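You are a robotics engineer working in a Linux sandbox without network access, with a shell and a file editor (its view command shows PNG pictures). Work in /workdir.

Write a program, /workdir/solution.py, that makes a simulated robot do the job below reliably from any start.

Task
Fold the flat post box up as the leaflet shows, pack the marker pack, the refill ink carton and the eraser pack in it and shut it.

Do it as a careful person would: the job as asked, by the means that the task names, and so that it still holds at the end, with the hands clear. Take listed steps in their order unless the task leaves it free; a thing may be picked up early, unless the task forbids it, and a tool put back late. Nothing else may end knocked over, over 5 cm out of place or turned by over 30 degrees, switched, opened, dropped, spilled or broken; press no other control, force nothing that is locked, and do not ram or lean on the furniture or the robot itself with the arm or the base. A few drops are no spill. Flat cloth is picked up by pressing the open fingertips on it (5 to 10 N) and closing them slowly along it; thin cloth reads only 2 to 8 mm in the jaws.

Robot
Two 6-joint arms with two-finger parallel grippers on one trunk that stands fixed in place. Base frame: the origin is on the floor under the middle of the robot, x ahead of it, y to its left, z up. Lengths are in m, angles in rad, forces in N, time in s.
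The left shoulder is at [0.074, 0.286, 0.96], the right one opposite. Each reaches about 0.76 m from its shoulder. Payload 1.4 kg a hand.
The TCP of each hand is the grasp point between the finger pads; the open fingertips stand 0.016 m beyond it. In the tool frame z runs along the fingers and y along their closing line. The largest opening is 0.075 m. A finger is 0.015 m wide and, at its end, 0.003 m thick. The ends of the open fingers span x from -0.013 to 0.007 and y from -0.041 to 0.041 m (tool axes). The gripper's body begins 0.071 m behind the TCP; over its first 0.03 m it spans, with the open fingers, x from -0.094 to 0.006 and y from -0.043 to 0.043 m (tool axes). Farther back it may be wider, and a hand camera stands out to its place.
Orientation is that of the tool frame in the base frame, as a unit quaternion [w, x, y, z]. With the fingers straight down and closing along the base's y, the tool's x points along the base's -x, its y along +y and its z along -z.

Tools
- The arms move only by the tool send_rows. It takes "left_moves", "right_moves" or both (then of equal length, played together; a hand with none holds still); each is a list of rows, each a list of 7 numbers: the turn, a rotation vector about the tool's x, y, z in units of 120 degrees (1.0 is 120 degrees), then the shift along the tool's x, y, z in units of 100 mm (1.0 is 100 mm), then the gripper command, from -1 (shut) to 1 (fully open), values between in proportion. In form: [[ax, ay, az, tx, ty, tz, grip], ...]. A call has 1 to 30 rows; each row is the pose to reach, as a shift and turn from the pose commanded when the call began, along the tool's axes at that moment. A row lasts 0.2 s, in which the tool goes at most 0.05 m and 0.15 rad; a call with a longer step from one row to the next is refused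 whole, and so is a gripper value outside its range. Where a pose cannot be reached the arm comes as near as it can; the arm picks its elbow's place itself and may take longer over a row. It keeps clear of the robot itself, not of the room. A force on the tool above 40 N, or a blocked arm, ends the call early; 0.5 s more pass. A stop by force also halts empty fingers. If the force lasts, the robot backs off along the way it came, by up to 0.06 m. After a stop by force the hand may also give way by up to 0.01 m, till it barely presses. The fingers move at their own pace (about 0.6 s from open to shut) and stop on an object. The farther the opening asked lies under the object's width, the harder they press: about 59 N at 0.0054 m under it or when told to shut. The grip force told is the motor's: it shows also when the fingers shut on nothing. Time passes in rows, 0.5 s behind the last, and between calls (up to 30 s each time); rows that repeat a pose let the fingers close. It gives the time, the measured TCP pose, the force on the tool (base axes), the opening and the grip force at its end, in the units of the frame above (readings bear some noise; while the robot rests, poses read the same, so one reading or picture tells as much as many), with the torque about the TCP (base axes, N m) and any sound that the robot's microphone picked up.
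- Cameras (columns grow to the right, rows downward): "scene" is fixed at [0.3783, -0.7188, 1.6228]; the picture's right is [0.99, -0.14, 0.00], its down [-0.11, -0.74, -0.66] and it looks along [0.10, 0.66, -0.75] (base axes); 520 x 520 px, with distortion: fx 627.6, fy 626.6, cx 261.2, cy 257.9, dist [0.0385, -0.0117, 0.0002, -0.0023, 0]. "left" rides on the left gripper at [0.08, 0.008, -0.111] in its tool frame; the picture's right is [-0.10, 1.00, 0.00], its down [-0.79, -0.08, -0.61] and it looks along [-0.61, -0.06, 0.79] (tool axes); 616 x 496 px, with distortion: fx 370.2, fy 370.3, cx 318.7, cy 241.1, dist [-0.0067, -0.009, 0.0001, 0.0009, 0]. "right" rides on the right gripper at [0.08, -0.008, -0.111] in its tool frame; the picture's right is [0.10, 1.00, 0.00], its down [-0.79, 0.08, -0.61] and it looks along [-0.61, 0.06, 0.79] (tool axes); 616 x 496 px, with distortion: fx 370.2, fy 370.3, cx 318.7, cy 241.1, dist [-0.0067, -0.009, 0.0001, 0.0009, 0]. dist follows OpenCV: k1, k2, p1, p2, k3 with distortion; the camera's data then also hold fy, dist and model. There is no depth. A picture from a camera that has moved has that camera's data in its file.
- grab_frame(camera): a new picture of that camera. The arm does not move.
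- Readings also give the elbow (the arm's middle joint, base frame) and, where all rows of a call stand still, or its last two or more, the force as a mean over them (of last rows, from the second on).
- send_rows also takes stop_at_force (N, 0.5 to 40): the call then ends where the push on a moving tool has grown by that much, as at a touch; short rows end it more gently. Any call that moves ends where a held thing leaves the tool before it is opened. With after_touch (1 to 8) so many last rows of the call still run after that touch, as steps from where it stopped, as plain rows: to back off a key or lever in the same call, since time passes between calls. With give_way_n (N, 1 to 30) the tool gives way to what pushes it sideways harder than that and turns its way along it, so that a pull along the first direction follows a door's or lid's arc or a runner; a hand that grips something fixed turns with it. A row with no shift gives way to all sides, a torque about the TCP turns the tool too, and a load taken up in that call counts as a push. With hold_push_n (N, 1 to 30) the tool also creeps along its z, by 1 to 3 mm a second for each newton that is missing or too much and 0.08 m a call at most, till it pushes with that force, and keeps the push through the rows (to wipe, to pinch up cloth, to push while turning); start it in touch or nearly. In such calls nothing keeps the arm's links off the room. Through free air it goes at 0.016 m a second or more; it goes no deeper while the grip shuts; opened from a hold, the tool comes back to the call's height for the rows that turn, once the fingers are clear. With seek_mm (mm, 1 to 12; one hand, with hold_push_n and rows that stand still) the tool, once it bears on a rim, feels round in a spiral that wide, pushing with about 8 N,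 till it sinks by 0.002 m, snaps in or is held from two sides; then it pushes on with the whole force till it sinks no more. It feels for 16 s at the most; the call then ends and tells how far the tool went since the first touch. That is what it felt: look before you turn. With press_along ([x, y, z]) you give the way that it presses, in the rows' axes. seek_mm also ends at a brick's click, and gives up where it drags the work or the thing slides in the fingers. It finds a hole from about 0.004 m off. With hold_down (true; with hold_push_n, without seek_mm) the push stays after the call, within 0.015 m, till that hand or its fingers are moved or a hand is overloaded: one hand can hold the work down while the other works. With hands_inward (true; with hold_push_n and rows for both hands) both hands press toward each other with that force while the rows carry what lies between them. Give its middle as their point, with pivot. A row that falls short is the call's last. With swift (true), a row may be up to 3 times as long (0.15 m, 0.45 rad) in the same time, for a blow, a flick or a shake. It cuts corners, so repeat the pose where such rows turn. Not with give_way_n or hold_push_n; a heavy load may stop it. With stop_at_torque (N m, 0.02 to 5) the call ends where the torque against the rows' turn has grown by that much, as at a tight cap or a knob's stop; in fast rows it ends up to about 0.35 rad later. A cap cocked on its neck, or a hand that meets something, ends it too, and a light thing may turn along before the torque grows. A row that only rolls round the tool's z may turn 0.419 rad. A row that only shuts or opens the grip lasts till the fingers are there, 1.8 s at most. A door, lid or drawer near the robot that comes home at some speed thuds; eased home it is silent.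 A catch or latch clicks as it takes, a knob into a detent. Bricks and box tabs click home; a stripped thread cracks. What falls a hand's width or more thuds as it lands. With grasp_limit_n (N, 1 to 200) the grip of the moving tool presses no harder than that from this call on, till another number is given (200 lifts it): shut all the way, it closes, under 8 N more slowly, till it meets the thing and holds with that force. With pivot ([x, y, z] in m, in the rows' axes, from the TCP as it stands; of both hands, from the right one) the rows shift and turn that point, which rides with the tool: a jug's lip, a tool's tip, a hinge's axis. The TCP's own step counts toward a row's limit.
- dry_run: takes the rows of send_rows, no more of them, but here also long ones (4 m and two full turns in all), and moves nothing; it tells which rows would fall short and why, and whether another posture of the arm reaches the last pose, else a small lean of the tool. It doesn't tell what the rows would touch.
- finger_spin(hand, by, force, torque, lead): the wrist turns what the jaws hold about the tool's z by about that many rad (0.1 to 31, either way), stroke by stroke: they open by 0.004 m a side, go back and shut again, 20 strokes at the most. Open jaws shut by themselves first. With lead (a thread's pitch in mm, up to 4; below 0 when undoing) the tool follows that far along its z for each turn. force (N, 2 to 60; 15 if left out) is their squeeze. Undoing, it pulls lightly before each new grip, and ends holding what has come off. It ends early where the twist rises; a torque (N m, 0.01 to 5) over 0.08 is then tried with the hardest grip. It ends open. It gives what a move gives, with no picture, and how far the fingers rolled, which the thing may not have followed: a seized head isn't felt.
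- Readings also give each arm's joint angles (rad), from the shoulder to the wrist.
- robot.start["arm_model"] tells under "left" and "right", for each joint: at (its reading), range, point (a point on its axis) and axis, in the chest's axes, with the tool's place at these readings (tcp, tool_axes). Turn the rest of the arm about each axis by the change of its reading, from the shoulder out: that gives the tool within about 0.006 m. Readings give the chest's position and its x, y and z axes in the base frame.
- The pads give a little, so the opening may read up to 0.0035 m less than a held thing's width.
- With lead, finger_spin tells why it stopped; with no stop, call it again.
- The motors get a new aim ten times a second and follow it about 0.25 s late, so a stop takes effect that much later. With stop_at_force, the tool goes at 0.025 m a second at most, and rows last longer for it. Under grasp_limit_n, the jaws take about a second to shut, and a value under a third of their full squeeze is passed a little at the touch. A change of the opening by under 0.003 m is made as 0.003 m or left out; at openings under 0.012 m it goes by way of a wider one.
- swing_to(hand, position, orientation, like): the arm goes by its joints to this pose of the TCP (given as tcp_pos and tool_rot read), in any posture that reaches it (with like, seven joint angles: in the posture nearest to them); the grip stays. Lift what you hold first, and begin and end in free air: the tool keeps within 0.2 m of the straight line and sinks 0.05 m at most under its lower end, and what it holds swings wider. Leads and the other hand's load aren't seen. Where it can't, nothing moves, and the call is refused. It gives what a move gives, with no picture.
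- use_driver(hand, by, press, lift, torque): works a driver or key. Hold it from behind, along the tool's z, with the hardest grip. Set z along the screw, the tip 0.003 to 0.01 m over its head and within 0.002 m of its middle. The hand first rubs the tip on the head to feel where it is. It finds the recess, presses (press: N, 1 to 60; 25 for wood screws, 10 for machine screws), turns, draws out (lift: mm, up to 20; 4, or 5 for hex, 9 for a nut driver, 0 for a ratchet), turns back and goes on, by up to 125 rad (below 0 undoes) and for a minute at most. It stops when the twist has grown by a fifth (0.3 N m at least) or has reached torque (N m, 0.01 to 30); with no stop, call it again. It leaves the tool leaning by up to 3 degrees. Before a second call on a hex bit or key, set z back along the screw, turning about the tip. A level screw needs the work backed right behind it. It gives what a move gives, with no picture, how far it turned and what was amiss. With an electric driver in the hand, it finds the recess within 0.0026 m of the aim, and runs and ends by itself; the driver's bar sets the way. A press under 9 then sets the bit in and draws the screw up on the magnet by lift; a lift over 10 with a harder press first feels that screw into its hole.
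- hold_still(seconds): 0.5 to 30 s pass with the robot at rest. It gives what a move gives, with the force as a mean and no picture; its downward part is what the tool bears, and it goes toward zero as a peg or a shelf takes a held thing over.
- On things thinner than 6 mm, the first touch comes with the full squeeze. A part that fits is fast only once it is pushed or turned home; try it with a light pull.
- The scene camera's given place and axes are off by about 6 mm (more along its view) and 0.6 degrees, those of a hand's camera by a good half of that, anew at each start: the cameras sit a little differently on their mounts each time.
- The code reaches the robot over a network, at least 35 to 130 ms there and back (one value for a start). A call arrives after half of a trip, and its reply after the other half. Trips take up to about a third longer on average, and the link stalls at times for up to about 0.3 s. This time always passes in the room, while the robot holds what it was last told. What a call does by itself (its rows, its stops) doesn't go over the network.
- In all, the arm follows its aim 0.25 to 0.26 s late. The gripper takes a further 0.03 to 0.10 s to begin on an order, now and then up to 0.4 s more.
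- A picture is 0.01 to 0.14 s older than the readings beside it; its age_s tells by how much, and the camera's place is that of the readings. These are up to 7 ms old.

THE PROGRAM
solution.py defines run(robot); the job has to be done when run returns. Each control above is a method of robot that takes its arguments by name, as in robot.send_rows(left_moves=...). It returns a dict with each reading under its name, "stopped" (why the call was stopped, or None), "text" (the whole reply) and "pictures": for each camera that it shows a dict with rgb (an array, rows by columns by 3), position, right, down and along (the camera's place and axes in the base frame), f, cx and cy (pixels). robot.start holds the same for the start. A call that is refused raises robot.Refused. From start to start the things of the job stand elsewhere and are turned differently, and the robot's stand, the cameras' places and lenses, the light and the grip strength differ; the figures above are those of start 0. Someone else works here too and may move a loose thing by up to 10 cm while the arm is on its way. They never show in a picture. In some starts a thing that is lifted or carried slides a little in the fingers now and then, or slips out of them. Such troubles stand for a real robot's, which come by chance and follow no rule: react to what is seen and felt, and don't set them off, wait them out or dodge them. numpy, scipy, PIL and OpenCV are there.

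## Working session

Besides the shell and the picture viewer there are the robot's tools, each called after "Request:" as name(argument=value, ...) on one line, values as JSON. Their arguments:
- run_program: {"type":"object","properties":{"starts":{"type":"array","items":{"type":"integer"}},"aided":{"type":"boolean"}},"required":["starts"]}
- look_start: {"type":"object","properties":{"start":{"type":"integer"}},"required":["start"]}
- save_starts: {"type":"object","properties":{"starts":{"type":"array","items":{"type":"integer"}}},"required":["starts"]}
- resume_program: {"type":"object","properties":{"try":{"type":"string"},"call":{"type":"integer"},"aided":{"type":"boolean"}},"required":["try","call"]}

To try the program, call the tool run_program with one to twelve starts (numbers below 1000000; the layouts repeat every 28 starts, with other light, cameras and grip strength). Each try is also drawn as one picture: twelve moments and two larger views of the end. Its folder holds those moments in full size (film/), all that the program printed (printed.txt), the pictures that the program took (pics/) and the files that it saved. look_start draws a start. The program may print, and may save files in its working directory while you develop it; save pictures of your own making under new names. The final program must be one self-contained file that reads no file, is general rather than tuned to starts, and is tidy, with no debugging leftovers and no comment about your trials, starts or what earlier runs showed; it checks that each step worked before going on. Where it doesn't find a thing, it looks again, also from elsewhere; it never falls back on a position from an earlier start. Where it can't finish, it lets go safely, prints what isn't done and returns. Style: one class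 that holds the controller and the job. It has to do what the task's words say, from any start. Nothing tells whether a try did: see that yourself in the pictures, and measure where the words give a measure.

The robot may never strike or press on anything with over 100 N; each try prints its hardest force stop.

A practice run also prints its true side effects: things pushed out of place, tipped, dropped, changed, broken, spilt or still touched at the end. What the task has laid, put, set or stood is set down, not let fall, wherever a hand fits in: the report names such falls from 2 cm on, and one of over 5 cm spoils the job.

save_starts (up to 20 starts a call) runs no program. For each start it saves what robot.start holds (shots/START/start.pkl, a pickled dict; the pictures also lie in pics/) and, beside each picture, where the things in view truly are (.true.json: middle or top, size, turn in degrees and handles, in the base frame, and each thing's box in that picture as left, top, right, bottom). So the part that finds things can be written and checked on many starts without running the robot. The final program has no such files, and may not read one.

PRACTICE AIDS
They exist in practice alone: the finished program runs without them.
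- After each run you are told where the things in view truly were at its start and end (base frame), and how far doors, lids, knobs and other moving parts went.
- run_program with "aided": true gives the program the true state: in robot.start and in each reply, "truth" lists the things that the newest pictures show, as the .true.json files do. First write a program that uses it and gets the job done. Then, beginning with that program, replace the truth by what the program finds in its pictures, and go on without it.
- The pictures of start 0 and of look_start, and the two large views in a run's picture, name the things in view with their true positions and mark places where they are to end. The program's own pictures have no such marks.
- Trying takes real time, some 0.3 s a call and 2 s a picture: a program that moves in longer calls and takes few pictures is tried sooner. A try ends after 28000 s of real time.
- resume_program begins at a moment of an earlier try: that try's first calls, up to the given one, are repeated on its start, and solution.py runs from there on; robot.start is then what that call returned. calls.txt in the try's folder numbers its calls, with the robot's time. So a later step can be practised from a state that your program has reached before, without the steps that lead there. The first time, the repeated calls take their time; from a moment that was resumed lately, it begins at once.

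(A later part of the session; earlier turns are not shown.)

```bash
cd /workdir && cat src/b_control.py && cat src/e_pack.py
```

```text
# Parts of the estimated state. Each arm has six joint offsets, a shift of its base (2), a shift
# of its tool (3) and the sag of its wrist; the scene camera has a shift and a turn.
PLACE, FOLDS = slice(0, 3), slice(3, 17)
ERRORS = {"scene": slice(17, 23), "left": slice(23, 35), "right": slice(35, 47)}
# Places to which the box may be moved, as steps in x, y and heading from where it lies.
STEP, MOST_STEPS = np.array([25, 25, 12]), np.array([12, 16, 16])
ARMS_APART = np.array([-3, 8])  # least gap between the arms as they are and as they are commanded
# How far a detour takes the first joint, the middle ones and the last toward their parked angles.
DETOURS = [(0, 0, 0), (0, 1, 0), (0.4, 0, 0), (0.3, 0.5, 0), (0.5, 0.5, 1), (1, 0, 0)]
VERTICAL = np.array([0, 0, 1, 0, 0, 0])
MATCH = 0.4  # the box counts as seen if this share of its edges is found
ARM_DOUBT = [0.7, 1, 1, 3, 3, 3, 7, 5, 1.5, 1.5, 1.5, 1]


class BoxPacker:
    """The controller and the job."""

    def __init__(self, robot):
        self.robot, self.reading = robot, robot.start
        self.state = np.zeros(47)
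        self.state[[ERRORS[hand].stop - 1 for hand in SIDE]] = 1.8
        self.doubt = np.diag(np.r_[[8, 8, 2], [0.3] * 14, [7] * 3, [0.7] * 3, ARM_DOUBT * 2] ** 2)
        self.sent, self.joints, self.effort, self.lag, self.extra, self.settled = ({} for _ in range(6))
        for hand in SIDE:
            self.effort[hand] = np.r_[OPEN, np.zeros(6)]
            self.rebase(hand)
            self.settled[hand] = 4
        self.mount = {h: inv(self.sent[h]) @ told_pose(robot.start["pictures"][h]) for h in SIDE}
        self.mount_error = {hand: np.zeros(3) for hand in SIDE}
        self.mount_shifts = {hand: [] for hand in SIDE}
        self.ground = np.full((*MAP_SIZE, 3), 500.0)
        self.tray, self.goods, self.packed, self.picture, self.guesses = None, {}, set(), None, ()
        self.helper, self.hold, self.load, self.clicks = None, None, (), 0

    # ------------------------------------------------------------ what is known

    @property
    def box(self):
        return on_table(*self.state[PLACE])

    def angle(self, hinge):
        return self.state[FOLDS][HINGES.index(hinge)]

    def panel(self, name):
        return panel_poses(self.state[FOLDS])[NAMES.index(name)]

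    def forget(self, index, value, spread):
        self.doubt[index], self.doubt[:, index] = 0, 0
        self.state[index], self.doubt[index, index] = value, spread ** 2

    def expect(self, hinge, angle=None, spread=15.0):
        """Notes what an action should have done to a hinge."""
        self.forget(FOLDS.start + HINGES.index(hinge), self.angle(hinge) if angle is None else angle,
                    spread)

    def expect_folds(self, spread, **angles):
        """An angle may come with a spread of its own."""
        for hinge, angle in angles.items():
            self.expect(hinge, *np.r_[angle, spread][:2])

    def expect_place(self, spread=8.0, place=None):
        """Notes that the box may have moved."""
        for i, value in enumerate(self.state[PLACE].copy() if place is None else place):
            self.forget(i, value, spread if i < 2 else spread / 2.5)

    def read_joints(self, hand):
        return np.delete(self.reading[hand + "_joint angles"], 2)

    def opening(self, hand):
        return self.reading[hand + "_gripper_width"] * 1000

    def joint_error(self, hand, q, errors):
        T, J = forward(hand, q)
        weight = np.r_[-UP, np.cross(T[:3, :3] @ [-30, 0, -110], -UP)] @ J / 400
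        return np.radians(errors[:6] + errors[11] * weight * [0, 0, 0, 1, 1, 0])

    def true_pose(self, hand, q, errors=None):
        """Where the tool really is when the motors read q."""
        errors = self.state[ERRORS[hand]] if errors is None else errors
        T = forward(hand, q + self.joint_error(hand, q, errors))[0]
        return pose(p=(*errors[6:8], 0)) @ T @ pose(p=errors[8:11])

    def motor_angles(self, hand, T):
        errors = self.state[ERRORS[hand]]
        q = solve(hand, pose(p=(*-errors[6:8], 0)) @ T @ pose(p=-errors[8:11]))[0]
        return q - self.joint_error(hand, q, errors)

    def tool(self, hand):
        """Measured pose of the tool in the box frame."""
        return inv(self.box) @ self.true_pose(hand, self.read_joints(hand))

    # ------------------------------------------------------------ moving

    def rebase(self, hand):
        """The robot has taken the pose at which it stopped for its command."""
        self.joints[hand], self.lag[hand], self.extra[hand] = self.read_joints(hand), np.zeros(6), np.zeros(6)
        self.sent[hand], self.settled[hand] = forward(hand, self.joints[hand])[0], 0
        self.effort[hand] = np.r_[self.effort[hand][0], np.zeros(6)]

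    def settle(self, hand):
        """Learns from where a free arm has come to rest what its command and its friction are."""
        q, lead = self.read_joints(hand), self.lag[hand] * DEAD_BAND - DROOP
        self.settled[hand] = 1 if np.abs(q - self.joints[hand]).max() > 0.05 else self.settled[hand] + 1
        self.sent[hand] = blend(self.sent[hand], forward(hand, q + lead)[0], 1 / min(self.settled[hand], 4))
        self.lag[hand] = np.clip((solve(hand, self.sent[hand])[0] + DROOP - q) / DEAD_BAND, -1, 1)
        self.joints[hand], self.extra[hand] = q, np.zeros(6)

    def send(self, steps):
        """One call of rows, from lists of (commanded pose, joint angles, effort)."""
        rows = {}
        for hand, todo in steps.items():
            changes = [(inv(self.sent[hand]) @ T, effort[0]) for T, _, effort in todo]
            rows[hand + "_moves"] = [np.r_[turn_of(T) / 120, T[:3, 3] / 100, np.clip(2 * opening / OPEN - 1, -1, 1)].tolist()
                                     for T, opening in changes]
        try:
            self.reading = self.robot.send_rows(**rows)
        except self.robot.Refused as refusal:
            self.log("REFUSED", str(refusal)[:150])
            for hand in steps:
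                self.joints[hand] = self.read_joints(hand)
            return False
        self.clicks += str(self.reading.get("heard")).count("click")
        short = re.search(r"out of reach\D*(\d+)", self.reading["text"])
        for hand, todo in steps.items():
            if self.reading["stopped"] and not short:
                self.rebase(hand)
            elif not short or int(short[1]) > 1:
                self.sent[hand], self.joints[hand], self.effort[hand] = todo[int(short[1]) - 2 if short else -1]
        return not (short or self.reading["stopped"])

    def limit_grip(self, hand, force=200):
        row = [0] * 6 + [min(2 * self.effort[hand][0] / OPEN - 1, 1)]
        self.reading = self.robot.send_rows(**{hand + "_moves": [row]}, grasp_limit_n=force)

    def play(self, tracks):
        """Sends lists of (joint angles, effort), leading the soft joints by what friction and the
        wanted force take. Returns whether the robot got through them."""
        steps, origins = {hand: [] for hand in tracks}, []
        for i in range(min(map(len, tracks.values()))):
            goals, parts = {}, 1
            for hand, track in tracks.items():
                q, effort = track[i]
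                self.lag[hand] = np.clip(self.lag[hand] + (q - self.joints[hand]) / 0.004, -1, 1)
                lead = self.lag[hand] * DEAD_BAND - DROOP + effort[1:] @ forward(hand, q)[1] / STIFFNESS
                lead += self.extra[hand] * min(np.linalg.norm(effort[1:4]) / 3.5, 1)
                self.joints[hand], self.effort[hand] = q, effort
                before = steps[hand][-1][0] if steps[hand] else self.sent[hand]
                goals[hand] = before, forward(hand, np.clip(q + lead, LOWEST, HIGHEST))[0]
                change = inv(before) @ goals[hand][1]
                parts = max(parts, np.linalg.norm(change[:3, 3]) / 48, np.linalg.norm(turn_of(change)) / 8.3)
            origins += [i] * int(np.ceil(parts))
            for hand, (before, goal) in goals.items():
                steps[hand] += [(blend(before, goal, f), self.joints[hand], self.effort[hand])
                                for f in np.linspace(0, 1, int(np.ceil(parts)) + 1)[1:]]
        for i in range(0, len(origins), 30):
            if not self.send({hand: todo[i:i + 30] for hand, todo in steps.items()}):
                # A panel that gives way between the fingers ends the call too; that is no reason to stop.
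                row = re.search(r"row (\d+).*left the tool", self.reading["text"])
                return bool(row) and self.play({hand: track[origins[i + int(row[1]) - 1]:] for hand, track in tracks.items()})
        return True

    def move(self, paths, step=12.0, frame=None):
        """Takes hands through waypoints in straight lines; the frame is the box's unless given."""
        frame = self.box if frame is None else frame
        now = {hand: (self.true_pose(hand, self.joints[hand]), self.effort[hand]) for hand in paths}
        tracks = {hand: [] for hand in paths}
        for i in range(max(map(len, paths.values()))):
            goals, parts = {}, 1
            for hand, path in paths.items():
                T, effort = path[min(i, len(path) - 1)]
                goals[hand] = frame @ T, np.r_[effort[0], (effort[1:].reshape(2, 3) @ frame[:3, :3].T).ravel()]
                change, more = inv(now[hand][0]) @ goals[hand][0], goals[hand][1] - now[hand][1]
                parts = max(parts, np.linalg.norm(change[:3, 3]) / step, np.linalg.norm(more[1:4]) * 3 / step,
                            np.linalg.norm(turn_of(change)) / min(6, step / 2), abs(more[0]) / 20)
            for hand, (T, effort) in goals.items():
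                start, before = now[hand]
                tracks[hand] += [(self.motor_angles(hand, blend(start, T, f)), before + (effort - before) * f)
                                 for f in np.linspace(0, 1, int(np.ceil(parts)) + 1)[1:]]
            now = goals
        return self.play(tracks)

    def insist(self, hand, times=1, most=75.0, axes=1):
        """Leads an arm that pushes and is held back by as much more as it lacks on these axes, up to a limit."""
        q = self.joints[hand]
        J = forward(hand, q)[1]
        for _ in range(times):
            lack = axes * (J @ (q - self.read_joints(hand)))
            if np.linalg.norm(lack[:3]) < 3:
                break
            extra = self.extra[hand] + np.linalg.solve(J, lack)
            self.extra[hand] = extra * min(1, most / np.linalg.norm(J[:3] @ extra))
            if not self.play({hand: [(q, self.effort[hand])]}):
                return False
        return True

    def room(self, points):
        """Distances from the table's front edge, from anything on the table, and from tall things."""
        cell = np.clip((points[..., :2] - MAP_CORNER) / CELL + 0.5, 0, np.array(MAP_SIZE) - 1).astype(int)
        return np.moveaxis(self.ground[cell[..., 0], cell[..., 1]], -1, 0)

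    def clearance(self, balls):
        """Distance from the table and what stands about."""
        radius, height = balls[..., 3], balls[..., 2] - TABLE
        _, low, tall = self.room(balls)
        table = height + np.where(np.arange(radius.shape[-1]) < 2 * len(FINGER_BALLS), 100, 10)
        return (np.min([table, tall + height / 5, np.hypot(low, np.maximum(height - 25, 0))], 0) - radius).min(-1)

    def box_balls(self, box):
        rows = EDGES[::4]
        poses = box @ panel_poses(self.state[FOLDS])[rows[:, 0].astype(int)]
        return np.einsum("nij,nj->ni", poses, np.c_[rows[:, 1:3], np.ones((len(rows), 2))])

    def raised(self, hand, T, height):
        """The pose at that height, pointing outward as far as the wrist needs it."""
        axis = np.cross(unit(np.r_[T[:2, 3] - [60, 300 * SIDE[hand]], 0]), UP)
        poses = np.array([pose(rot(axis, tilt) @ T[:3, :3], (*T[:2, 3], height)) for tilt in range(0, 70, 10)])
        return poses[np.argmax(np.minimum(solve(hand, poses)[1], min(0.15, solve(hand, T)[1])))]

    def route(self, hand, goal, opening):
        """Poses that lead to the goal, and by how much they come nearer to things than they should."""
        start, other = self.true_pose(hand, self.joints[hand]), OTHER[hand]
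        shift = np.r_[self.state[ERRORS[hand]][6:8], 0, 0]
        other_arm = np.vstack([arm_balls(other, self.true_pose(other, self.joints[other]), self.effort[other][0])[1],
                               arm_balls(other, self.sent[other], self.effort[other][0])[1] + shift + (0, 0, 0, 8)])
        box, best = self.box_balls(self.box), (None, np.inf)
        for detour, height in product(DETOURS, (0, 90, 140, 200, 270)):
            ends = [start, goal]
            if height:
                ends = [self.raised(hand, T, max(T[2, 3], TABLE + height)) for T in ends]
            stops = [solve(hand, T)[0] for T in ends]
            if any(detour):
                stops[1:1] = [q + (PARKED - q) * np.repeat(detour, (1, 4, 1)) for q in stops]
            poses = [blend(start, ends[0], f) for f in np.linspace(0, 1, int(ends[0][2, 3] - start[2, 3] + 69) // 35)]
            for a, b in zip(stops, stops[1:]):
                poses += [forward(hand, q)[0] for q in np.linspace(a, b, int(np.abs(b - a).max() / 0.1) + 2)[1:]]
            poses += [blend(ends[1], goal, f) for f in np.linspace(0, 1, int(ends[1][2, 3] - goal[2, 3]) // 35 + 2)[1:]]
            margin, balls = arm_balls(hand, np.array(poses), opening)
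            room = np.array([self.clearance(balls), off_body(balls - shift), gap(balls, other_arm) - 10, gap(balls, box),
                             margin * 300 + 15])
            lack = (np.minimum(room[:, [0, -1]].min(1), 15)[:, None] - room).max()
            if lack < best[1]:
                best = poses, lack
            if lack < 1:
                break
        return best

    def travel(self, hand, waypoint, frame=None):
        """Goes to a waypoint through free air. Returns whether the hand got there."""
        goal, opening = (self.box if frame is None else frame) @ waypoint[0], waypoint[1][0]
        before = self.effort[hand][0]
        poses, lack = self.route(hand, goal, max(opening, before))
        if lack > 5 and not self.hold and frame is not None and self.route(OTHER[hand], forward(OTHER[hand], PARKED)[0], OPEN)[1] < 5:
            self.park(OTHER[hand])
            poses, lack = self.route(hand, goal, max(opening, before))
        if lack > 15:
            self.log("NO WAY", hand, round(lack))
            return False
        poses[-1:] = [blend(poses[-2], goal, f) for f in (0.55, 0.85, 1)]
        arrived = self.play({hand: [(self.motor_angles(hand, T), np.r_[opening if i else before, np.zeros(6)])
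                                    for i, T in enumerate(poses[1:])]})
        self.settle(hand)
        return arrived

    def park(self, hand):
        if np.abs(self.joints[hand] - PARKED).max() > 0.15:
            self.travel(hand, (forward(hand, PARKED)[0], [OPEN]), np.eye(4))

    def set_jaws(self, hand, *openings):
        self.play({hand: [(self.joints[hand], np.r_[opening, self.effort[hand][1:]]) for opening in np.repeat(openings, 2)]})


    # ------------------------------------------------------------ packing

    def best_pick(self, name, hand, pitch):
        """The strokes that pick one of the goods up with the least lean, and the room that they have."""
        frame, now, rated = self.lying(self.goods[name]), self.box @ self.tool(hand), []
        for heading, lean in product((0, 180), (0, -8, 8, -16, 16)):
            strokes = picking(name, stance(heading, pitch, lean))
            poses = frame @ [strokes[key][0][0] for key in ("grip", "lift", "view")]
            room = 300 * solve(hand, poses, np.radians(self.state[ERRORS[hand]][:6]))[1].min() - 10
            rated.append((min(room, 20) - abs(lean) / 2 + 3 * poses[0, :3, 0] @ now[:3, 0], room, strokes))
        return max(rated, key=itemgetter(0))[1:]

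    def pack_ways(self, name):
        rooms = {(hand, pitch): self.best_pick(name, hand, pitch)[0] for hand, pitch in product(SIDE, (8, 22, 38))}
        return [way_of(name, hand, placing(name, stance(heading, pitch)), pitch / 50)
                for (hand, pitch), heading in product(rooms, (90, -90)) if rooms[hand, pitch] >= min(12, max(rooms.values()))]

    def pick(self, name, hand, pitch):
        """Follows one of the goods till it lies right under the hand, and lifts it."""
        for _ in range(4):
            place = self.goods[name]
            view = self.best_pick(name, hand, pitch)[1]["view"][0]
            if not self.travel(hand, view, self.lying(place)) or not self.spot(name, self.grab(hand)):
                return False
            if np.hypot(*(self.goods[name] - place)[:2]) < 7:
                break
        strokes, frame = self.best_pick(name, hand, pitch)[1], self.lying(self.goods[name])
        reached = self.move({hand: strokes["reach"]}, 8, frame)
        self.limit_grip(hand, GRIP_FORCE)
        self.tell("reach %s" % apply(inv(frame) @ self.box, self.fingertips(hand)), cam=hand)
        self.load = apply(inv(strokes["grip"][0][0]), CORNERS * np.add(GOODS[name], 10) - 5 * UP)[np.array(FACES)]
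        return reached and self.move({hand: strokes["grip"] + strokes["lift"]}, 12, frame) and self.holds(name, hand)

    def holds(self, name, hand):
        return GOODS[name][2] - 6 < self.opening(hand) < GOODS[name][1] + 4

    def inside(self, name):
        """Whether one of the goods lies in the box and leaves room for the wings and the flap."""
        corners = apply(inv(self.box) @ self.lying(self.goods[name]), CORNERS * GOODS[name])
        return (np.abs(corners[:, :2] - (5, 0)) < (62, 87)).all()

    def pack(self, way):
        name, hand, strokes = way[:3]
        held = self.pick(name, hand, np.degrees(np.arccos(-strokes["lower"][0][0][2, 2])))
        if held:
            for height in (40, 60, 50):
                if self.approach(hand, strokes, height):
                    break
                self.look("scene")
            held = self.holds(name, hand) and self.move({hand: strokes["lower"]}, 7) and self.holds(name, hand)
            self.tell("lower", hand, cam=hand)
            self.move({hand: strokes["release"]}, 9)
        else:
            self.retreat(hand)
        self.load = ()
        self.settle(hand)
        self.limit_grip(hand)
        if not held:
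            return self.seek(name)
        self.refind()
        self.packed = {good for good in self.packed | {name} if not self.spot(good, self.picture) or self.inside(good)}

    def pack_goods(self):
        for name in [*GOODS] * 3:
            if name not in self.packed:
                self.hands_off()
                self.seek(name)
                self.repeat([name], self.pack_ways, self.pack, lambda good, _: good in self.packed)

    # ------------------------------------------------------------ the job

    def stand_clear(self):
        for hand in SIDE:
            if hand != self.helper and self.fingertips(hand)[2] < 55:
                self.retreat(hand)
        self.hands_off()
        for hand in [*SIDE] * 2:
            self.park(hand)

    def run(self):
        steps = {"finding the flat box": self.survey, "folding the walls": self.fold_walls,
                 "folding the lid's flap and wings": self.fold_lid, "packing the goods": self.pack_goods,
                 "shutting the box": self.shut}
        try:
            for what in list(steps):
                steps[what]()
                del steps[what]
            print("The box is folded, packed and shut.")
        except (RuntimeError, self.robot.Refused) as trouble:
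            print(f"Stopped: {trouble}. Not done: {', '.join(steps)}.")
        finally:
            self.stand_clear()


def run(robot):
    BoxPacker(robot).run()
```

```bash
cd /workdir && cat src/c_vision.py && cat src/a_hunt.py
```

```text
    # ------------------------------------------------------------ seeing the box

    def grab(self, camera):
        picture = dict(self.robot.grab_frame(camera=camera)["pictures"][camera], camera=camera)
        if camera in SIDE:
            picture["joints"] = solve(camera, told_pose(picture) @ inv(self.mount[camera]))[0]
            picture["opening"] = self.opening(camera)
        return picture

    def camera_pose(self, picture, errors=None):
        camera = picture["camera"]
        errors = self.state[ERRORS[camera]] if errors is None else errors
        if camera not in SIDE:
            return told_pose(picture) @ pose(rot(errors[3:]), errors[:3])
        return (self.true_pose(camera, picture["joints"], errors) @ pose(p=self.mount_error[camera])
                @ self.mount[camera])

    def measure_mount(self, picture):
        """How far a hand's camera sits off its told place, from the outline of the fingers."""
        points, along = [], []
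        for s in (-1, 1):
            for a, b, count in zip(FINGER, FINGER[1:], (10, 5, 2, 10, 8)):
                points += list((np.linspace(a, b, count + 2)[1:-1] + V * picture["opening"] / 2) * [1, s, 1])
                along += [unit(b - a) * [s, 1, s]] * count
        points, mount, shift = np.array(points), self.mount[picture["camera"]], np.zeros(3)
        red = cv2.GaussianBlur(picture["rgb"][..., 0].astype("f4"), (0, 0), 0.7)
        for reach in (24, 16, 10, 6, 4, 3, 2):
            pixels, normals = edge_normals(picture, mount, points - shift, np.array(along))
            offsets = np.arange(-reach - 1, reach + 1.01, 0.25)
            profile = sample(red, pixels[:, None] + offsets[:, None] * normals[:, None])
            found = pixels + normals * offsets[4:-4][(profile[:, 8:] - profile[:, :-8]).argmax(1), None]
            shift = least_squares(lambda d: dot(project(picture, mount, points - d) - found, normals),
                                  shift, loss="soft_l1", f_scale=reach / 6).x
        return shift

    def unhidden(self, picture, camera):
        """Mask of the pixels that the arms don't cover."""
        mask = np.ones(picture["rgb"].shape[:2], "u1")
        for hand in SIDE:
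            if hand == picture["camera"]:
                mount = pose(p=self.mount_error[hand]) @ self.mount[hand]
                finger = np.vstack([(-60, 0, -60), FINGER, (TOE, 25, -56), (-40, 25, -60)]) + V * picture["opening"] / 2
                body = [(-1, -62, -61), (-1, 62, -61), (-1, 62, -120), (-1, -62, -120)]
                for outline in (finger, finger * [1, -1, 1], body, *self.load):
                    cv2.fillPoly(mask, [project(picture, mount, outline).astype("i4")], 0)
                continue
            balls = arm_balls(hand, self.box @ self.tool(hand), self.opening(hand))[1]
            balls = np.vstack([balls, np.linspace(balls[-2], 2 * balls[-1] - balls[-2], 7)])  # down the upper arm
            for ball, pixel in zip(balls, project(picture, camera, balls[:, :3])):
                if np.abs(pixel).max() < 1500:
                    radius = 1.1 * ball[3] * picture["f"] / max(apply(inv(camera), ball[:3])[2], 20)
                    cv2.circle(mask, (int(pixel[0]), int(pixel[1])), int(radius), 0, -1)
        return cv2.erode(mask, np.ones((7, 7), "u1"))

    def features(self, picture, camera):
        """Per pixel: brightness, two tints, likeness to the card, and whether it is unhidden."""
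        r, g, b = cv2.split(cv2.GaussianBlur(picture["rgb"].astype("f4"), (0, 0), 0.7))
        mask = self.unhidden(picture, camera).astype("f4")
        layers = np.dstack([g, (g - r) / (g + r + 30), (b - g) / (b + g + 30), mask])
        poses = self.box @ panel_poses(self.state[FOLDS])[EDGES[:, 0].astype(int)]
        faces = np.einsum("nij,nj->ni", poses[:, :3], np.c_[EDGES[:, 1:3] - 20 * EDGES[:, 3:5], np.ones((len(EDGES), 2))])
        seen = sample(layers, project(picture, camera, faces)[None])[0]
        seen = seen[(seen[:, 3] > 0.99) & (seen[:, 0] > 25) & (seen[:, 0] < 245)]
        if len(seen) < 20:
            return None
        card = np.median(seen[seen[:, 1] >= np.percentile(seen[:, 1], 30)], 0)
        layers = (layers[..., :3] - card[:3]) / [card[0], 0.17, 0.33]
        like = np.exp(-0.5 * (layers[..., 1] / 0.2) ** 2 - 0.5 * (layers[..., 2] / 0.25) ** 2)
        like *= np.clip((layers[..., 0] + 0.7) / 0.2, 0, 1)
        return np.dstack([layers, like, mask]).astype("f4")

    def rough_fit(self, picture, camera, features):
        """Searches the place of the box, then hinge after hinge, as far as they are in doubt."""
        shrink = 2 if picture["camera"] in SIDE else 1
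        small = cv2.resize(features, None, fx=1 / shrink, fy=1 / shrink, interpolation=cv2.INTER_AREA)
        grid = np.dstack(np.meshgrid(np.arange(small.shape[1]), np.arange(small.shape[0])))
        votes = []
        for angle in np.arange(16) * np.pi / 8:
            normal = np.array([np.cos(angle), np.sin(angle)])
            strength = edge_strength(sample(small, grid - normal), sample(small, grid + normal))
            strength = np.minimum(strength / 0.25, 1) ** 2 * sample(small[..., 3], grid - 2 * normal)
            strength = np.mean([sample(strength.astype("f4"), grid + k * normal[::-1] * [1, -1])
                                for k in (-4, -2, 0, 2, 4)], 0)
            votes.append(cv2.blur(cv2.dilate(strength, np.ones((3, 3), "u1")), (3, 3)) - 0.25 * small[..., 4])
        votes = np.pad(votes, ((0, 0), (1, 1), (1, 1)))

        def score(points, along, outward):
            pixels = project(picture, camera, points)
            normals = (project(picture, camera, points + along) - pixels)[..., ::-1] * [1, -1]
            normals *= np.sign(dot(project(picture, camera, points + outward) - pixels, normals))[..., None]
            way = np.round(np.arctan2(normals[..., 1], normals[..., 0]) * 8 / np.pi).astype(int) % 16
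            cell = np.clip((pixels + 0.5) // shrink + 1, 0, np.array(votes.shape[:0:-1]) - 1).astype(int)
            return votes[way, cell[..., 1], cell[..., 0]].sum(-1)

        def known_cuts():
            *edges, panel = visible_cuts(on_table(*guess[PLACE]) @ panel_poses(guess[FOLDS]), camera[:3, 3])
            return [values[~CARRIED[panel][:, unsure].any(1)] for values in edges]

        guess, spread = self.state[:FOLDS.stop].copy(), np.sqrt(np.diag(self.doubt))
        unsure = spread[FOLDS] > 4
        if spread[:2].max() > 3:
            points, along, outward = known_cuts()
            steps = np.arange(-2.5 * spread[0], 2.5 * spread[0] + 1, max(2.5, spread[0] / 8))
            shifts = np.array([(x, y, 0) for x in steps for y in steps])
            best, start = -np.inf, guess[PLACE].copy()
            for turn in np.arange(-2.5 * spread[2], 2.5 * spread[2] + 0.5, max(1.3, spread[2] / 6)):
                T = about(self.box[:3, 3], UP, turn)
                total = 2 * score(apply(T, points[::2]) + shifts[:, None], along[::2] @ T[:3, :3].T, outward[::2] @ T[:3, :3].T)
                total -= dot(shifts, shifts) / spread[0] ** 2 + (turn / spread[2]) ** 2
                if total.max() > best:
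                    best, guess[PLACE] = total.max(), start + shifts[total.argmax()] + UP * turn
        for k in np.flatnonzero(unsure):
            i, unsure[k] = FOLDS.start + k, False
            angles = self.state[i] + np.arange(-3 * spread[i], 3 * spread[i] + 1, 1.5 if CARRIED[:, k].sum() > 3 else 2.5)
            totals = []
            for guess[i] in angles:
                totals.append(score(*known_cuts()) - 0.3 * ((guess[i] - self.state[i]) / spread[i]) ** 2)
            guess[i] = angles[np.argmax(totals)]
        return guess

    def fit(self, picture):
        """Updates the state from the cut edges in a picture. Returns how well each point on them matches."""
        start, errors = self.camera_pose(picture), ERRORS[picture["camera"]]
        features = self.features(picture, start)
        if features is None:
            return np.zeros(1)
        # The fit works on the box's state and a small motion of the camera.
        link = np.vstack([np.eye(FOLDS.stop, len(self.state)), np.zeros((6, len(self.state)))])
        for i, nudge in enumerate(np.eye(errors.stop - errors.start) * 0.1):
            change = inv(start) @ self.camera_pose(picture, self.state[errors] + nudge)
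            link[-6:, errors.start + i] = np.r_[change[:3, 3], turn_of(change)] / 0.1
        noise = np.r_[[1e-4] * FOLDS.stop, np.array([0.5] * 3 + [0.02] * 3) * (1 if "joints" in picture else 0.02)]
        prior = link @ self.doubt @ link.T + np.diag(noise)
        stiffness = np.linalg.inv(prior)
        delta = np.r_[self.rough_fit(picture, start, features) - self.state[:FOLDS.stop], np.zeros(6)]
        for width in (20, 12, 7, 4, 2.5, 1.5, 1, 1)[0 if np.trace(prior[-3:, -3:]) > 4 else 3:]:
            now, camera = self.state[:FOLDS.stop] + delta[:-6], start @ pose(rot(delta[-3:]), delta[-6:-3])
            poses = on_table(*now[PLACE]) @ panel_poses(now[FOLDS])
            edges = visible_cuts(poses, camera[:3, 3])
            shown = sample(features[..., 4], project(picture, camera, edges[0])[None])[0] > 0.99
            if shown.sum() < 30:
                return np.zeros(1)
            points, along, outward, panel = (values[shown] for values in edges)
            pixels, normals = edge_normals(picture, camera, points, along)
            normals *= np.sign(dot(project(picture, camera, points + outward) - pixels, normals))[:, None]
            offsets = np.arange(-2 * width - 5, 2 * width + 5.01, 0.5)
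            profile = np.mean([sample(features, project(picture, camera, points + k * along)[:, None]
                                      + offsets[:, None] * normals[:, None]) for k in (-1.5, 0, 1.5)], 0)
            strength = edge_strength(profile[:, 3:-7], profile[:, 7:-3])
            peaks = (strength[:, 1:-1] >= strength[:, :-2]) & (strength[:, 1:-1] > strength[:, 2:])
            peaks = peaks * np.minimum(strength[:, 1:-1] / 0.15, 1) ** 2 * profile[:, :-12, 3]
            slope = np.stack([dot(project(picture, camera, points + 0.1 * e) - pixels, normals) / 0.1
                              for e in np.eye(3)], 1)
            pivots = [(poses[0, :3, 3], UP)]
            pivots += [(apply(T, PANELS[h][1]), T[:3, :3] @ PANELS[h][2]) for h, T in zip(HINGES, poses[1:])]
            pivots += [(camera[:3, 3], -axis) for axis in camera[:3, :3].T]
            turns = np.radians([dot(slope, np.cross(axis, points - origin)) for origin, axis in pivots]).T
            J = np.c_[slope[:, :2], turns[:, 0], turns[:, 1:-3] * CARRIED[panel], -slope @ camera[:3, :3], turns[:, -3:]]
            variance = width ** 2 + 0.3 * dot(slope, slope)
            change = np.zeros_like(delta)
            for _ in range(4):
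                weights = peaks * np.exp(-0.5 * (offsets[6:-6] - (J @ change)[:, None]) ** 2 / variance[:, None])
                misses = weights @ offsets[6:-6] / (weights.sum(1) + 1e-9)
                match = weights.sum(1) / (weights.sum(1) + 0.15)
                share = np.bincount(panel, match, len(NAMES)) / (np.bincount(panel, None, len(NAMES)) + 2)
                pull = J.T * (match * (share[panel] > 0.3) / variance / 4)
                change = np.linalg.solve(pull @ J + stiffness, pull @ misses - stiffness @ delta)
            delta += change
        if match.mean() < MATCH:
            return np.zeros(1)
        gain = self.doubt @ link.T @ stiffness
        self.state += gain @ delta
        self.doubt -= gain @ (prior - np.linalg.inv(pull @ J + stiffness)) @ gain.T
        self.doubt = (self.doubt + self.doubt.T) / 2
        return match

    def look(self, camera, *guesses):
        """Fits the box to a new picture, from whichever guess at its hinges suits that best, and
        searches farther round if none suits well. Returns the share of the edges found, or 0."""
        picture = self.picture = self.grab(camera)
        if camera in SIDE and picture["opening"] > 25 and len(self.mount_shifts[camera]) < 7:
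            self.mount_shifts[camera].append(self.measure_mount(picture))
            self.mount_error[camera] = np.median(self.mount_shifts[camera], 0)
        before = self.state, self.doubt

        def attempt(guess, moved=False):
            self.state, self.doubt = map(np.copy, before)
            self.expect_folds(13, **guess)
            if moved:
                self.expect_place(42)
            match = self.fit(picture)
            return (match - MATCH).sum() * (0.6 if moved else 1) - 8 * moved - 1.5 * (guess in guesses[1:]), match.mean(), guess, self.state, self.doubt

        best = max(map(attempt, guesses or [{}]), key=itemgetter(0))
        if best[1] < 0.6:
            best = max(best, attempt(best[2], True), key=itemgetter(0))
        _, match, _, self.state, self.doubt = best
        self.match = match
        return match

    def top_view(self, pictures):
        """Colours of the map's cells, each from the scene picture in which the arms are farthest from
        it or else from a hand's, and whether they are seen at all."""
        views, rooms = [], []
        for picture, mask in pictures:
            pixels = project(picture, self.camera_pose(picture), MAP)
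            views.append(sample(cv2.GaussianBlur(picture["rgb"].astype("f4"), (0, 0), 1.0), pixels))
            room = sample(np.pad(distance_transform_edt(mask)[4:-4, 4:-4], 4).astype("f4"), pixels)
            rooms.append(np.minimum(room, 9.5) if picture["camera"] in SIDE else room)
        return np.choose(np.argmax(rooms, 0)[..., None], views), np.max(rooms, 0) > 9

    def find_blank(self, view, seen):
        """The blank is warm in colour like the table, but less red."""
        r, g, b = cv2.split(view)
        warm, green = seen & (r > 1.08 * b + 4), (g - r) / (g + r + 10)
        wood = np.percentile(green[warm], 35)
        evidence = warm * np.clip((green - wood) / 0.06, 0, 1)
        self.expect_place(6, best_place(evidence, [panel[3] for panel in PANELS.values()], range(-180, 180, 4)))

    def map_table(self, view, shown, seen):
        """Finds the table's front edge and the tray; whatever else is not bare wood may be tall."""
        r, g, b = cv2.split(view)
        blank = stamp([panel[3] for panel in PANELS.values()], self.state[PLACE]) > 0
        warmth = (r - b) / (r + b + 10)
        warm = (warmth > np.median(warmth[blank & seen]) - 0.1) & (r > 0.3 * np.median(r[blank & seen]))
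        edge = MAP[..., 0] - MAP[np.argmax((warm & seen).sum(1) > 0.6 * seen.sum(1) + 10), 0, 0]
        felt = ~warm & (edge > 0) & (g > 1.15 * r) & (g < np.median(g[blank & seen]))
        evidence = shown * (felt + 2 * sum(painted(view, name) for name in GOODS) - 0.5 * warm)
        self.tray = best_place(evidence, [rectangle(*TRAY)], range(0, 180, 5))
        tray = distance_from(stamp([rectangle(*TRAY)], self.tray) > 0)
        other = binary_fill_holes(seen & ~warm & ~blank & (edge > 40) & (tray > 40))
        tall = distance_from(binary_opening(other, iterations=4))
        self.ground = np.dstack([edge, np.minimum(tray, tall), tall])

    def survey(self):
        """Looks at the table with the arms in several postures, and finds the blank and the free room."""
        def view(camera):
            picture = self.grab(camera)
            return picture, self.unhidden(picture, self.camera_pose(picture))

        for swings in ((-0.85, 0.3), (-0.5, 0.5), (-1.1, 0.0)):
            views = []
            for swing in swings:
                for hand in SIDE:
                    self.travel(hand, (forward(hand, np.r_[swing, PARKED[1:]])[0], [OPEN]), np.eye(4))
                views.append(view("scene"))
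            self.find_blank(*self.top_view(views))
            seen = [self.look(camera) for camera in ERRORS]
            if np.count_nonzero(seen) > 1:
                return self.map_table(*self.top_view(views + [view(hand) for hand in SIDE]), self.top_view(views)[1])
        raise RuntimeError("could not find the flat box")

    def lying(self, places):
        """Frames under goods that lie at these places: on the tray, or else on the card or the table."""
        T = on_table(*np.transpose(places))
        on_tray = (np.abs(apply(inv(on_table(*self.tray)), T[..., :3, 3])) < np.array(TRAY) / 2 + 15).all(-1)
        T[..., 2, 3] += TRAY[2] if on_tray.mean() > 0.5 else CARD
        return T

    def spot(self, name, picture):
        """Fits one of the goods to the pixels that have its colour or are white. Returns whether it was seen."""
        camera, rgb = self.camera_pose(picture), cv2.GaussianBlur(picture["rgb"].astype("f4"), (0, 0), 0.7)
        shown = self.unhidden(picture, camera)
        paint = (painted(rgb, name) * shown).astype("f4")
        edge, _, tall = self.room(MAP)
        heat = cv2.GaussianBlur(sample(paint, project(picture, camera, MAP + 18 * UP)) * (edge > 0) * (tall > 0), (0, 0), 5)
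        if heat.max() < 0.07:
            return False
        place = np.r_[MAP[np.unravel_index(heat.argmax(), MAP_SIZE)][:2], 0]
        around = rgb[cv2.dilate(paint, np.ones((41, 41))) > cv2.dilate(paint, np.ones((9, 9)))]
        pale = rgb[..., 2] > np.maximum(min(1.35 * np.median(around[:, 2]), 235), 0.87 * rgb[..., 1])
        pale &= ~np.any([painted(rgb, other) for other in GOODS], 0)
        evidence = shown * cv2.morphologyEx(np.select([paint > 0, pale], [1, 0.4], -0.5), cv2.MORPH_CLOSE, np.ones((3, 3)))
        for reach, turn, count in ((GOODS[name][0] / 4, 90, 19), (12, 15, 7), (6, 7, 7), (3, 3, 7), (1.5, 1.5, 7)):
            steps = np.linspace(-reach, reach, 7)
            places = place + np.array(list(product(steps, steps, np.linspace(-turn, turn, count))))
            corners = np.einsum("nij,kj->nki", self.lying(places)[:, :3], np.c_[CORNERS * GOODS[name], np.ones(8)])
            total, _ = coverage(evidence, project(picture, camera, corners))
            place = places[total.argmax()]
        visible, area = coverage(shown, project(picture, camera, corners[[total.argmax()]]))
        if total.max() < 0.24 * max(visible[0], area[0] / 2):
            return False
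        self.goods[name] = place
        return True

    def peer(self, hand, point):
        """Brings a hand's camera over a point on the table."""
        base = np.array([60, 300 * SIDE[hand]])
        out = point[:2] - base
        T = pose(stance(np.degrees(np.arctan2(out[1], out[0]))), (*base + unit(out) * np.clip(np.hypot(*out) - 70, 240, 430), 0))
        self.park(OTHER[hand])
        self.travel(hand, (self.raised(hand, T, TABLE + 190), [OPEN]), np.eye(4))

    def refind(self, *guesses):
        """Looks for the box with the arms out of the way, and then from above."""
        self.hands_off()
        for hand in SIDE:
            self.park(hand)
        self.expect_place()
        guesses = guesses or ({}, *self.guesses)
        seen = self.look("scene", *guesses)
        for hand in sorted(SIDE, key=lambda hand: -SIDE[hand] * self.box[1, 3]):
            self.peer(hand, self.box[:3, 3])
            if self.look(hand, *guesses):
                return
        if not seen:
            raise RuntimeError("lost sight of the box")

    def inspect(self, hand, panel, *guesses):
        """Looks at what a step has made of a panel's hinges; from elsewhere too if that stays in doubt."""
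        hinges, self.guesses = CARRIED[NAMES.index(panel)], list(filter(None, guesses))
        self.expect_place()
        for camera in (hand, "scene"):
            if self.look(camera, *guesses) > 0.55 and hinges @ self.doubt[FOLDS, FOLDS] @ hinges < 36:
                return
        self.refind(*guesses)

    def seek(self, name):
        """Looks for one of the goods over the tray, round the box and all over the table."""
        for point in (self.goods.get(name, self.tray), self.box[:3, 3], self.tray):
            for hand in sorted(SIDE, key=lambda hand: -SIDE[hand] * point[1]):
                self.peer(hand, point)
                if self.spot(name, self.grab(hand)) or self.spot(name, self.grab("scene")):
                    return
        raise RuntimeError("could not find the " + name)



# ---------------------------------------------------------------- the table seen from above

MAP_CORNER, MAP_SIZE, CELL = np.array([0, -680]), (240, 370), 4.0
MAP = np.dstack([*(np.indices(MAP_SIZE).T * CELL + MAP_CORNER).T, np.full(MAP_SIZE, TABLE)])
TRAY = (260, 200, 9)
GOODS = {"marker pack": (142, 42, 18), "refill ink carton": (72, 26, 22), "eraser pack": (66, 34, 17)}
CORNERS = np.array(list(product((-0.5, 0.5), (-0.5, 0.5), (0, 1))))
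FACES = [(0, 1, 3, 2), (4, 6, 7, 5), (0, 4, 5, 1), (2, 3, 7, 6), (0, 2, 6, 4), (1, 5, 7, 3)]
HUES = dict(zip(GOODS, ((228, 16), (356, 14), (138, 28))))


def rectangle(length, width, *_):
    return np.array([(1, 1), (-1, 1), (-1, -1), (1, -1)]) * (length, width) / 2


def stamp(outlines, place, corner=MAP_CORNER, size=MAP_SIZE):
    """The cells that these outlines cover at that place."""
    cells = np.zeros(size, "u1")
    for outline in outlines:
        points = apply(on_table(*place), np.pad(outline, ((0, 0), (0, 1))))[:, :2]
        cv2.fillPoly(cells, [np.rint((points - corner)[:, ::-1] / CELL * 16).astype("i4")], 1, shift=4)
    return cells


def best_place(evidence, outlines, headings):
    """Where a flat shape stands out most from what is round it."""
    found = []
    for heading in headings:
        shape = stamp(outlines, (0, 0, heading), -80 * CELL, (161, 161))
        ring = cv2.dilate(shape, np.ones((9, 9), "u1")) - shape
        score = cv2.filter2D(evidence.astype("f4"), -1, shape / shape.sum() - ring / ring.sum(), borderType=cv2.BORDER_CONSTANT)
        found.append((score.max(), *MAP[np.unravel_index(score.argmax(), MAP_SIZE)][:2], heading))
    return np.array(max(found)[1:])


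def distance_from(cells):
    return distance_transform_edt(~cells) * CELL if cells.any() else np.full(MAP_SIZE, 500.0)


def painted(rgb, name):
    """The pixels that have the colour of one of the goods."""
    hue, purity, value = cv2.split(cv2.cvtColor(rgb.astype("f4"), cv2.COLOR_RGB2HSV))
    middle, reach = HUES[name]
    return (np.abs(wrap(hue - middle)) < reach) & (purity * value > 12 + np.minimum(0.35 * value, 30))


def coverage(evidence, corners):
    """The sum of the evidence within the silhouettes of cuboids, and their areas (Green's theorem)."""
    starts = corners[:, FACES]
    sides = np.roll(starts, -1, 2) - starts
    pixels = starts[..., None, :] + sides[..., None, :] * (np.arange(0.5, 20) / 20)[:, None]
    inside = np.minimum(pixels - (0.5, 0), (evidence.shape[1] - 1, np.inf)).reshape(len(corners), -1, 2)
    sums = sample(np.cumsum(evidence, 1, "f4"), inside).reshape(pixels.shape[:-1])
    total, area = ((values.mean(-1) * sides[..., 1]).sum(-1) for values in (sums, pixels[..., 0]))
    return (total * (area > 0)).sum(1), np.maximum(area, 0).sum(1)
```

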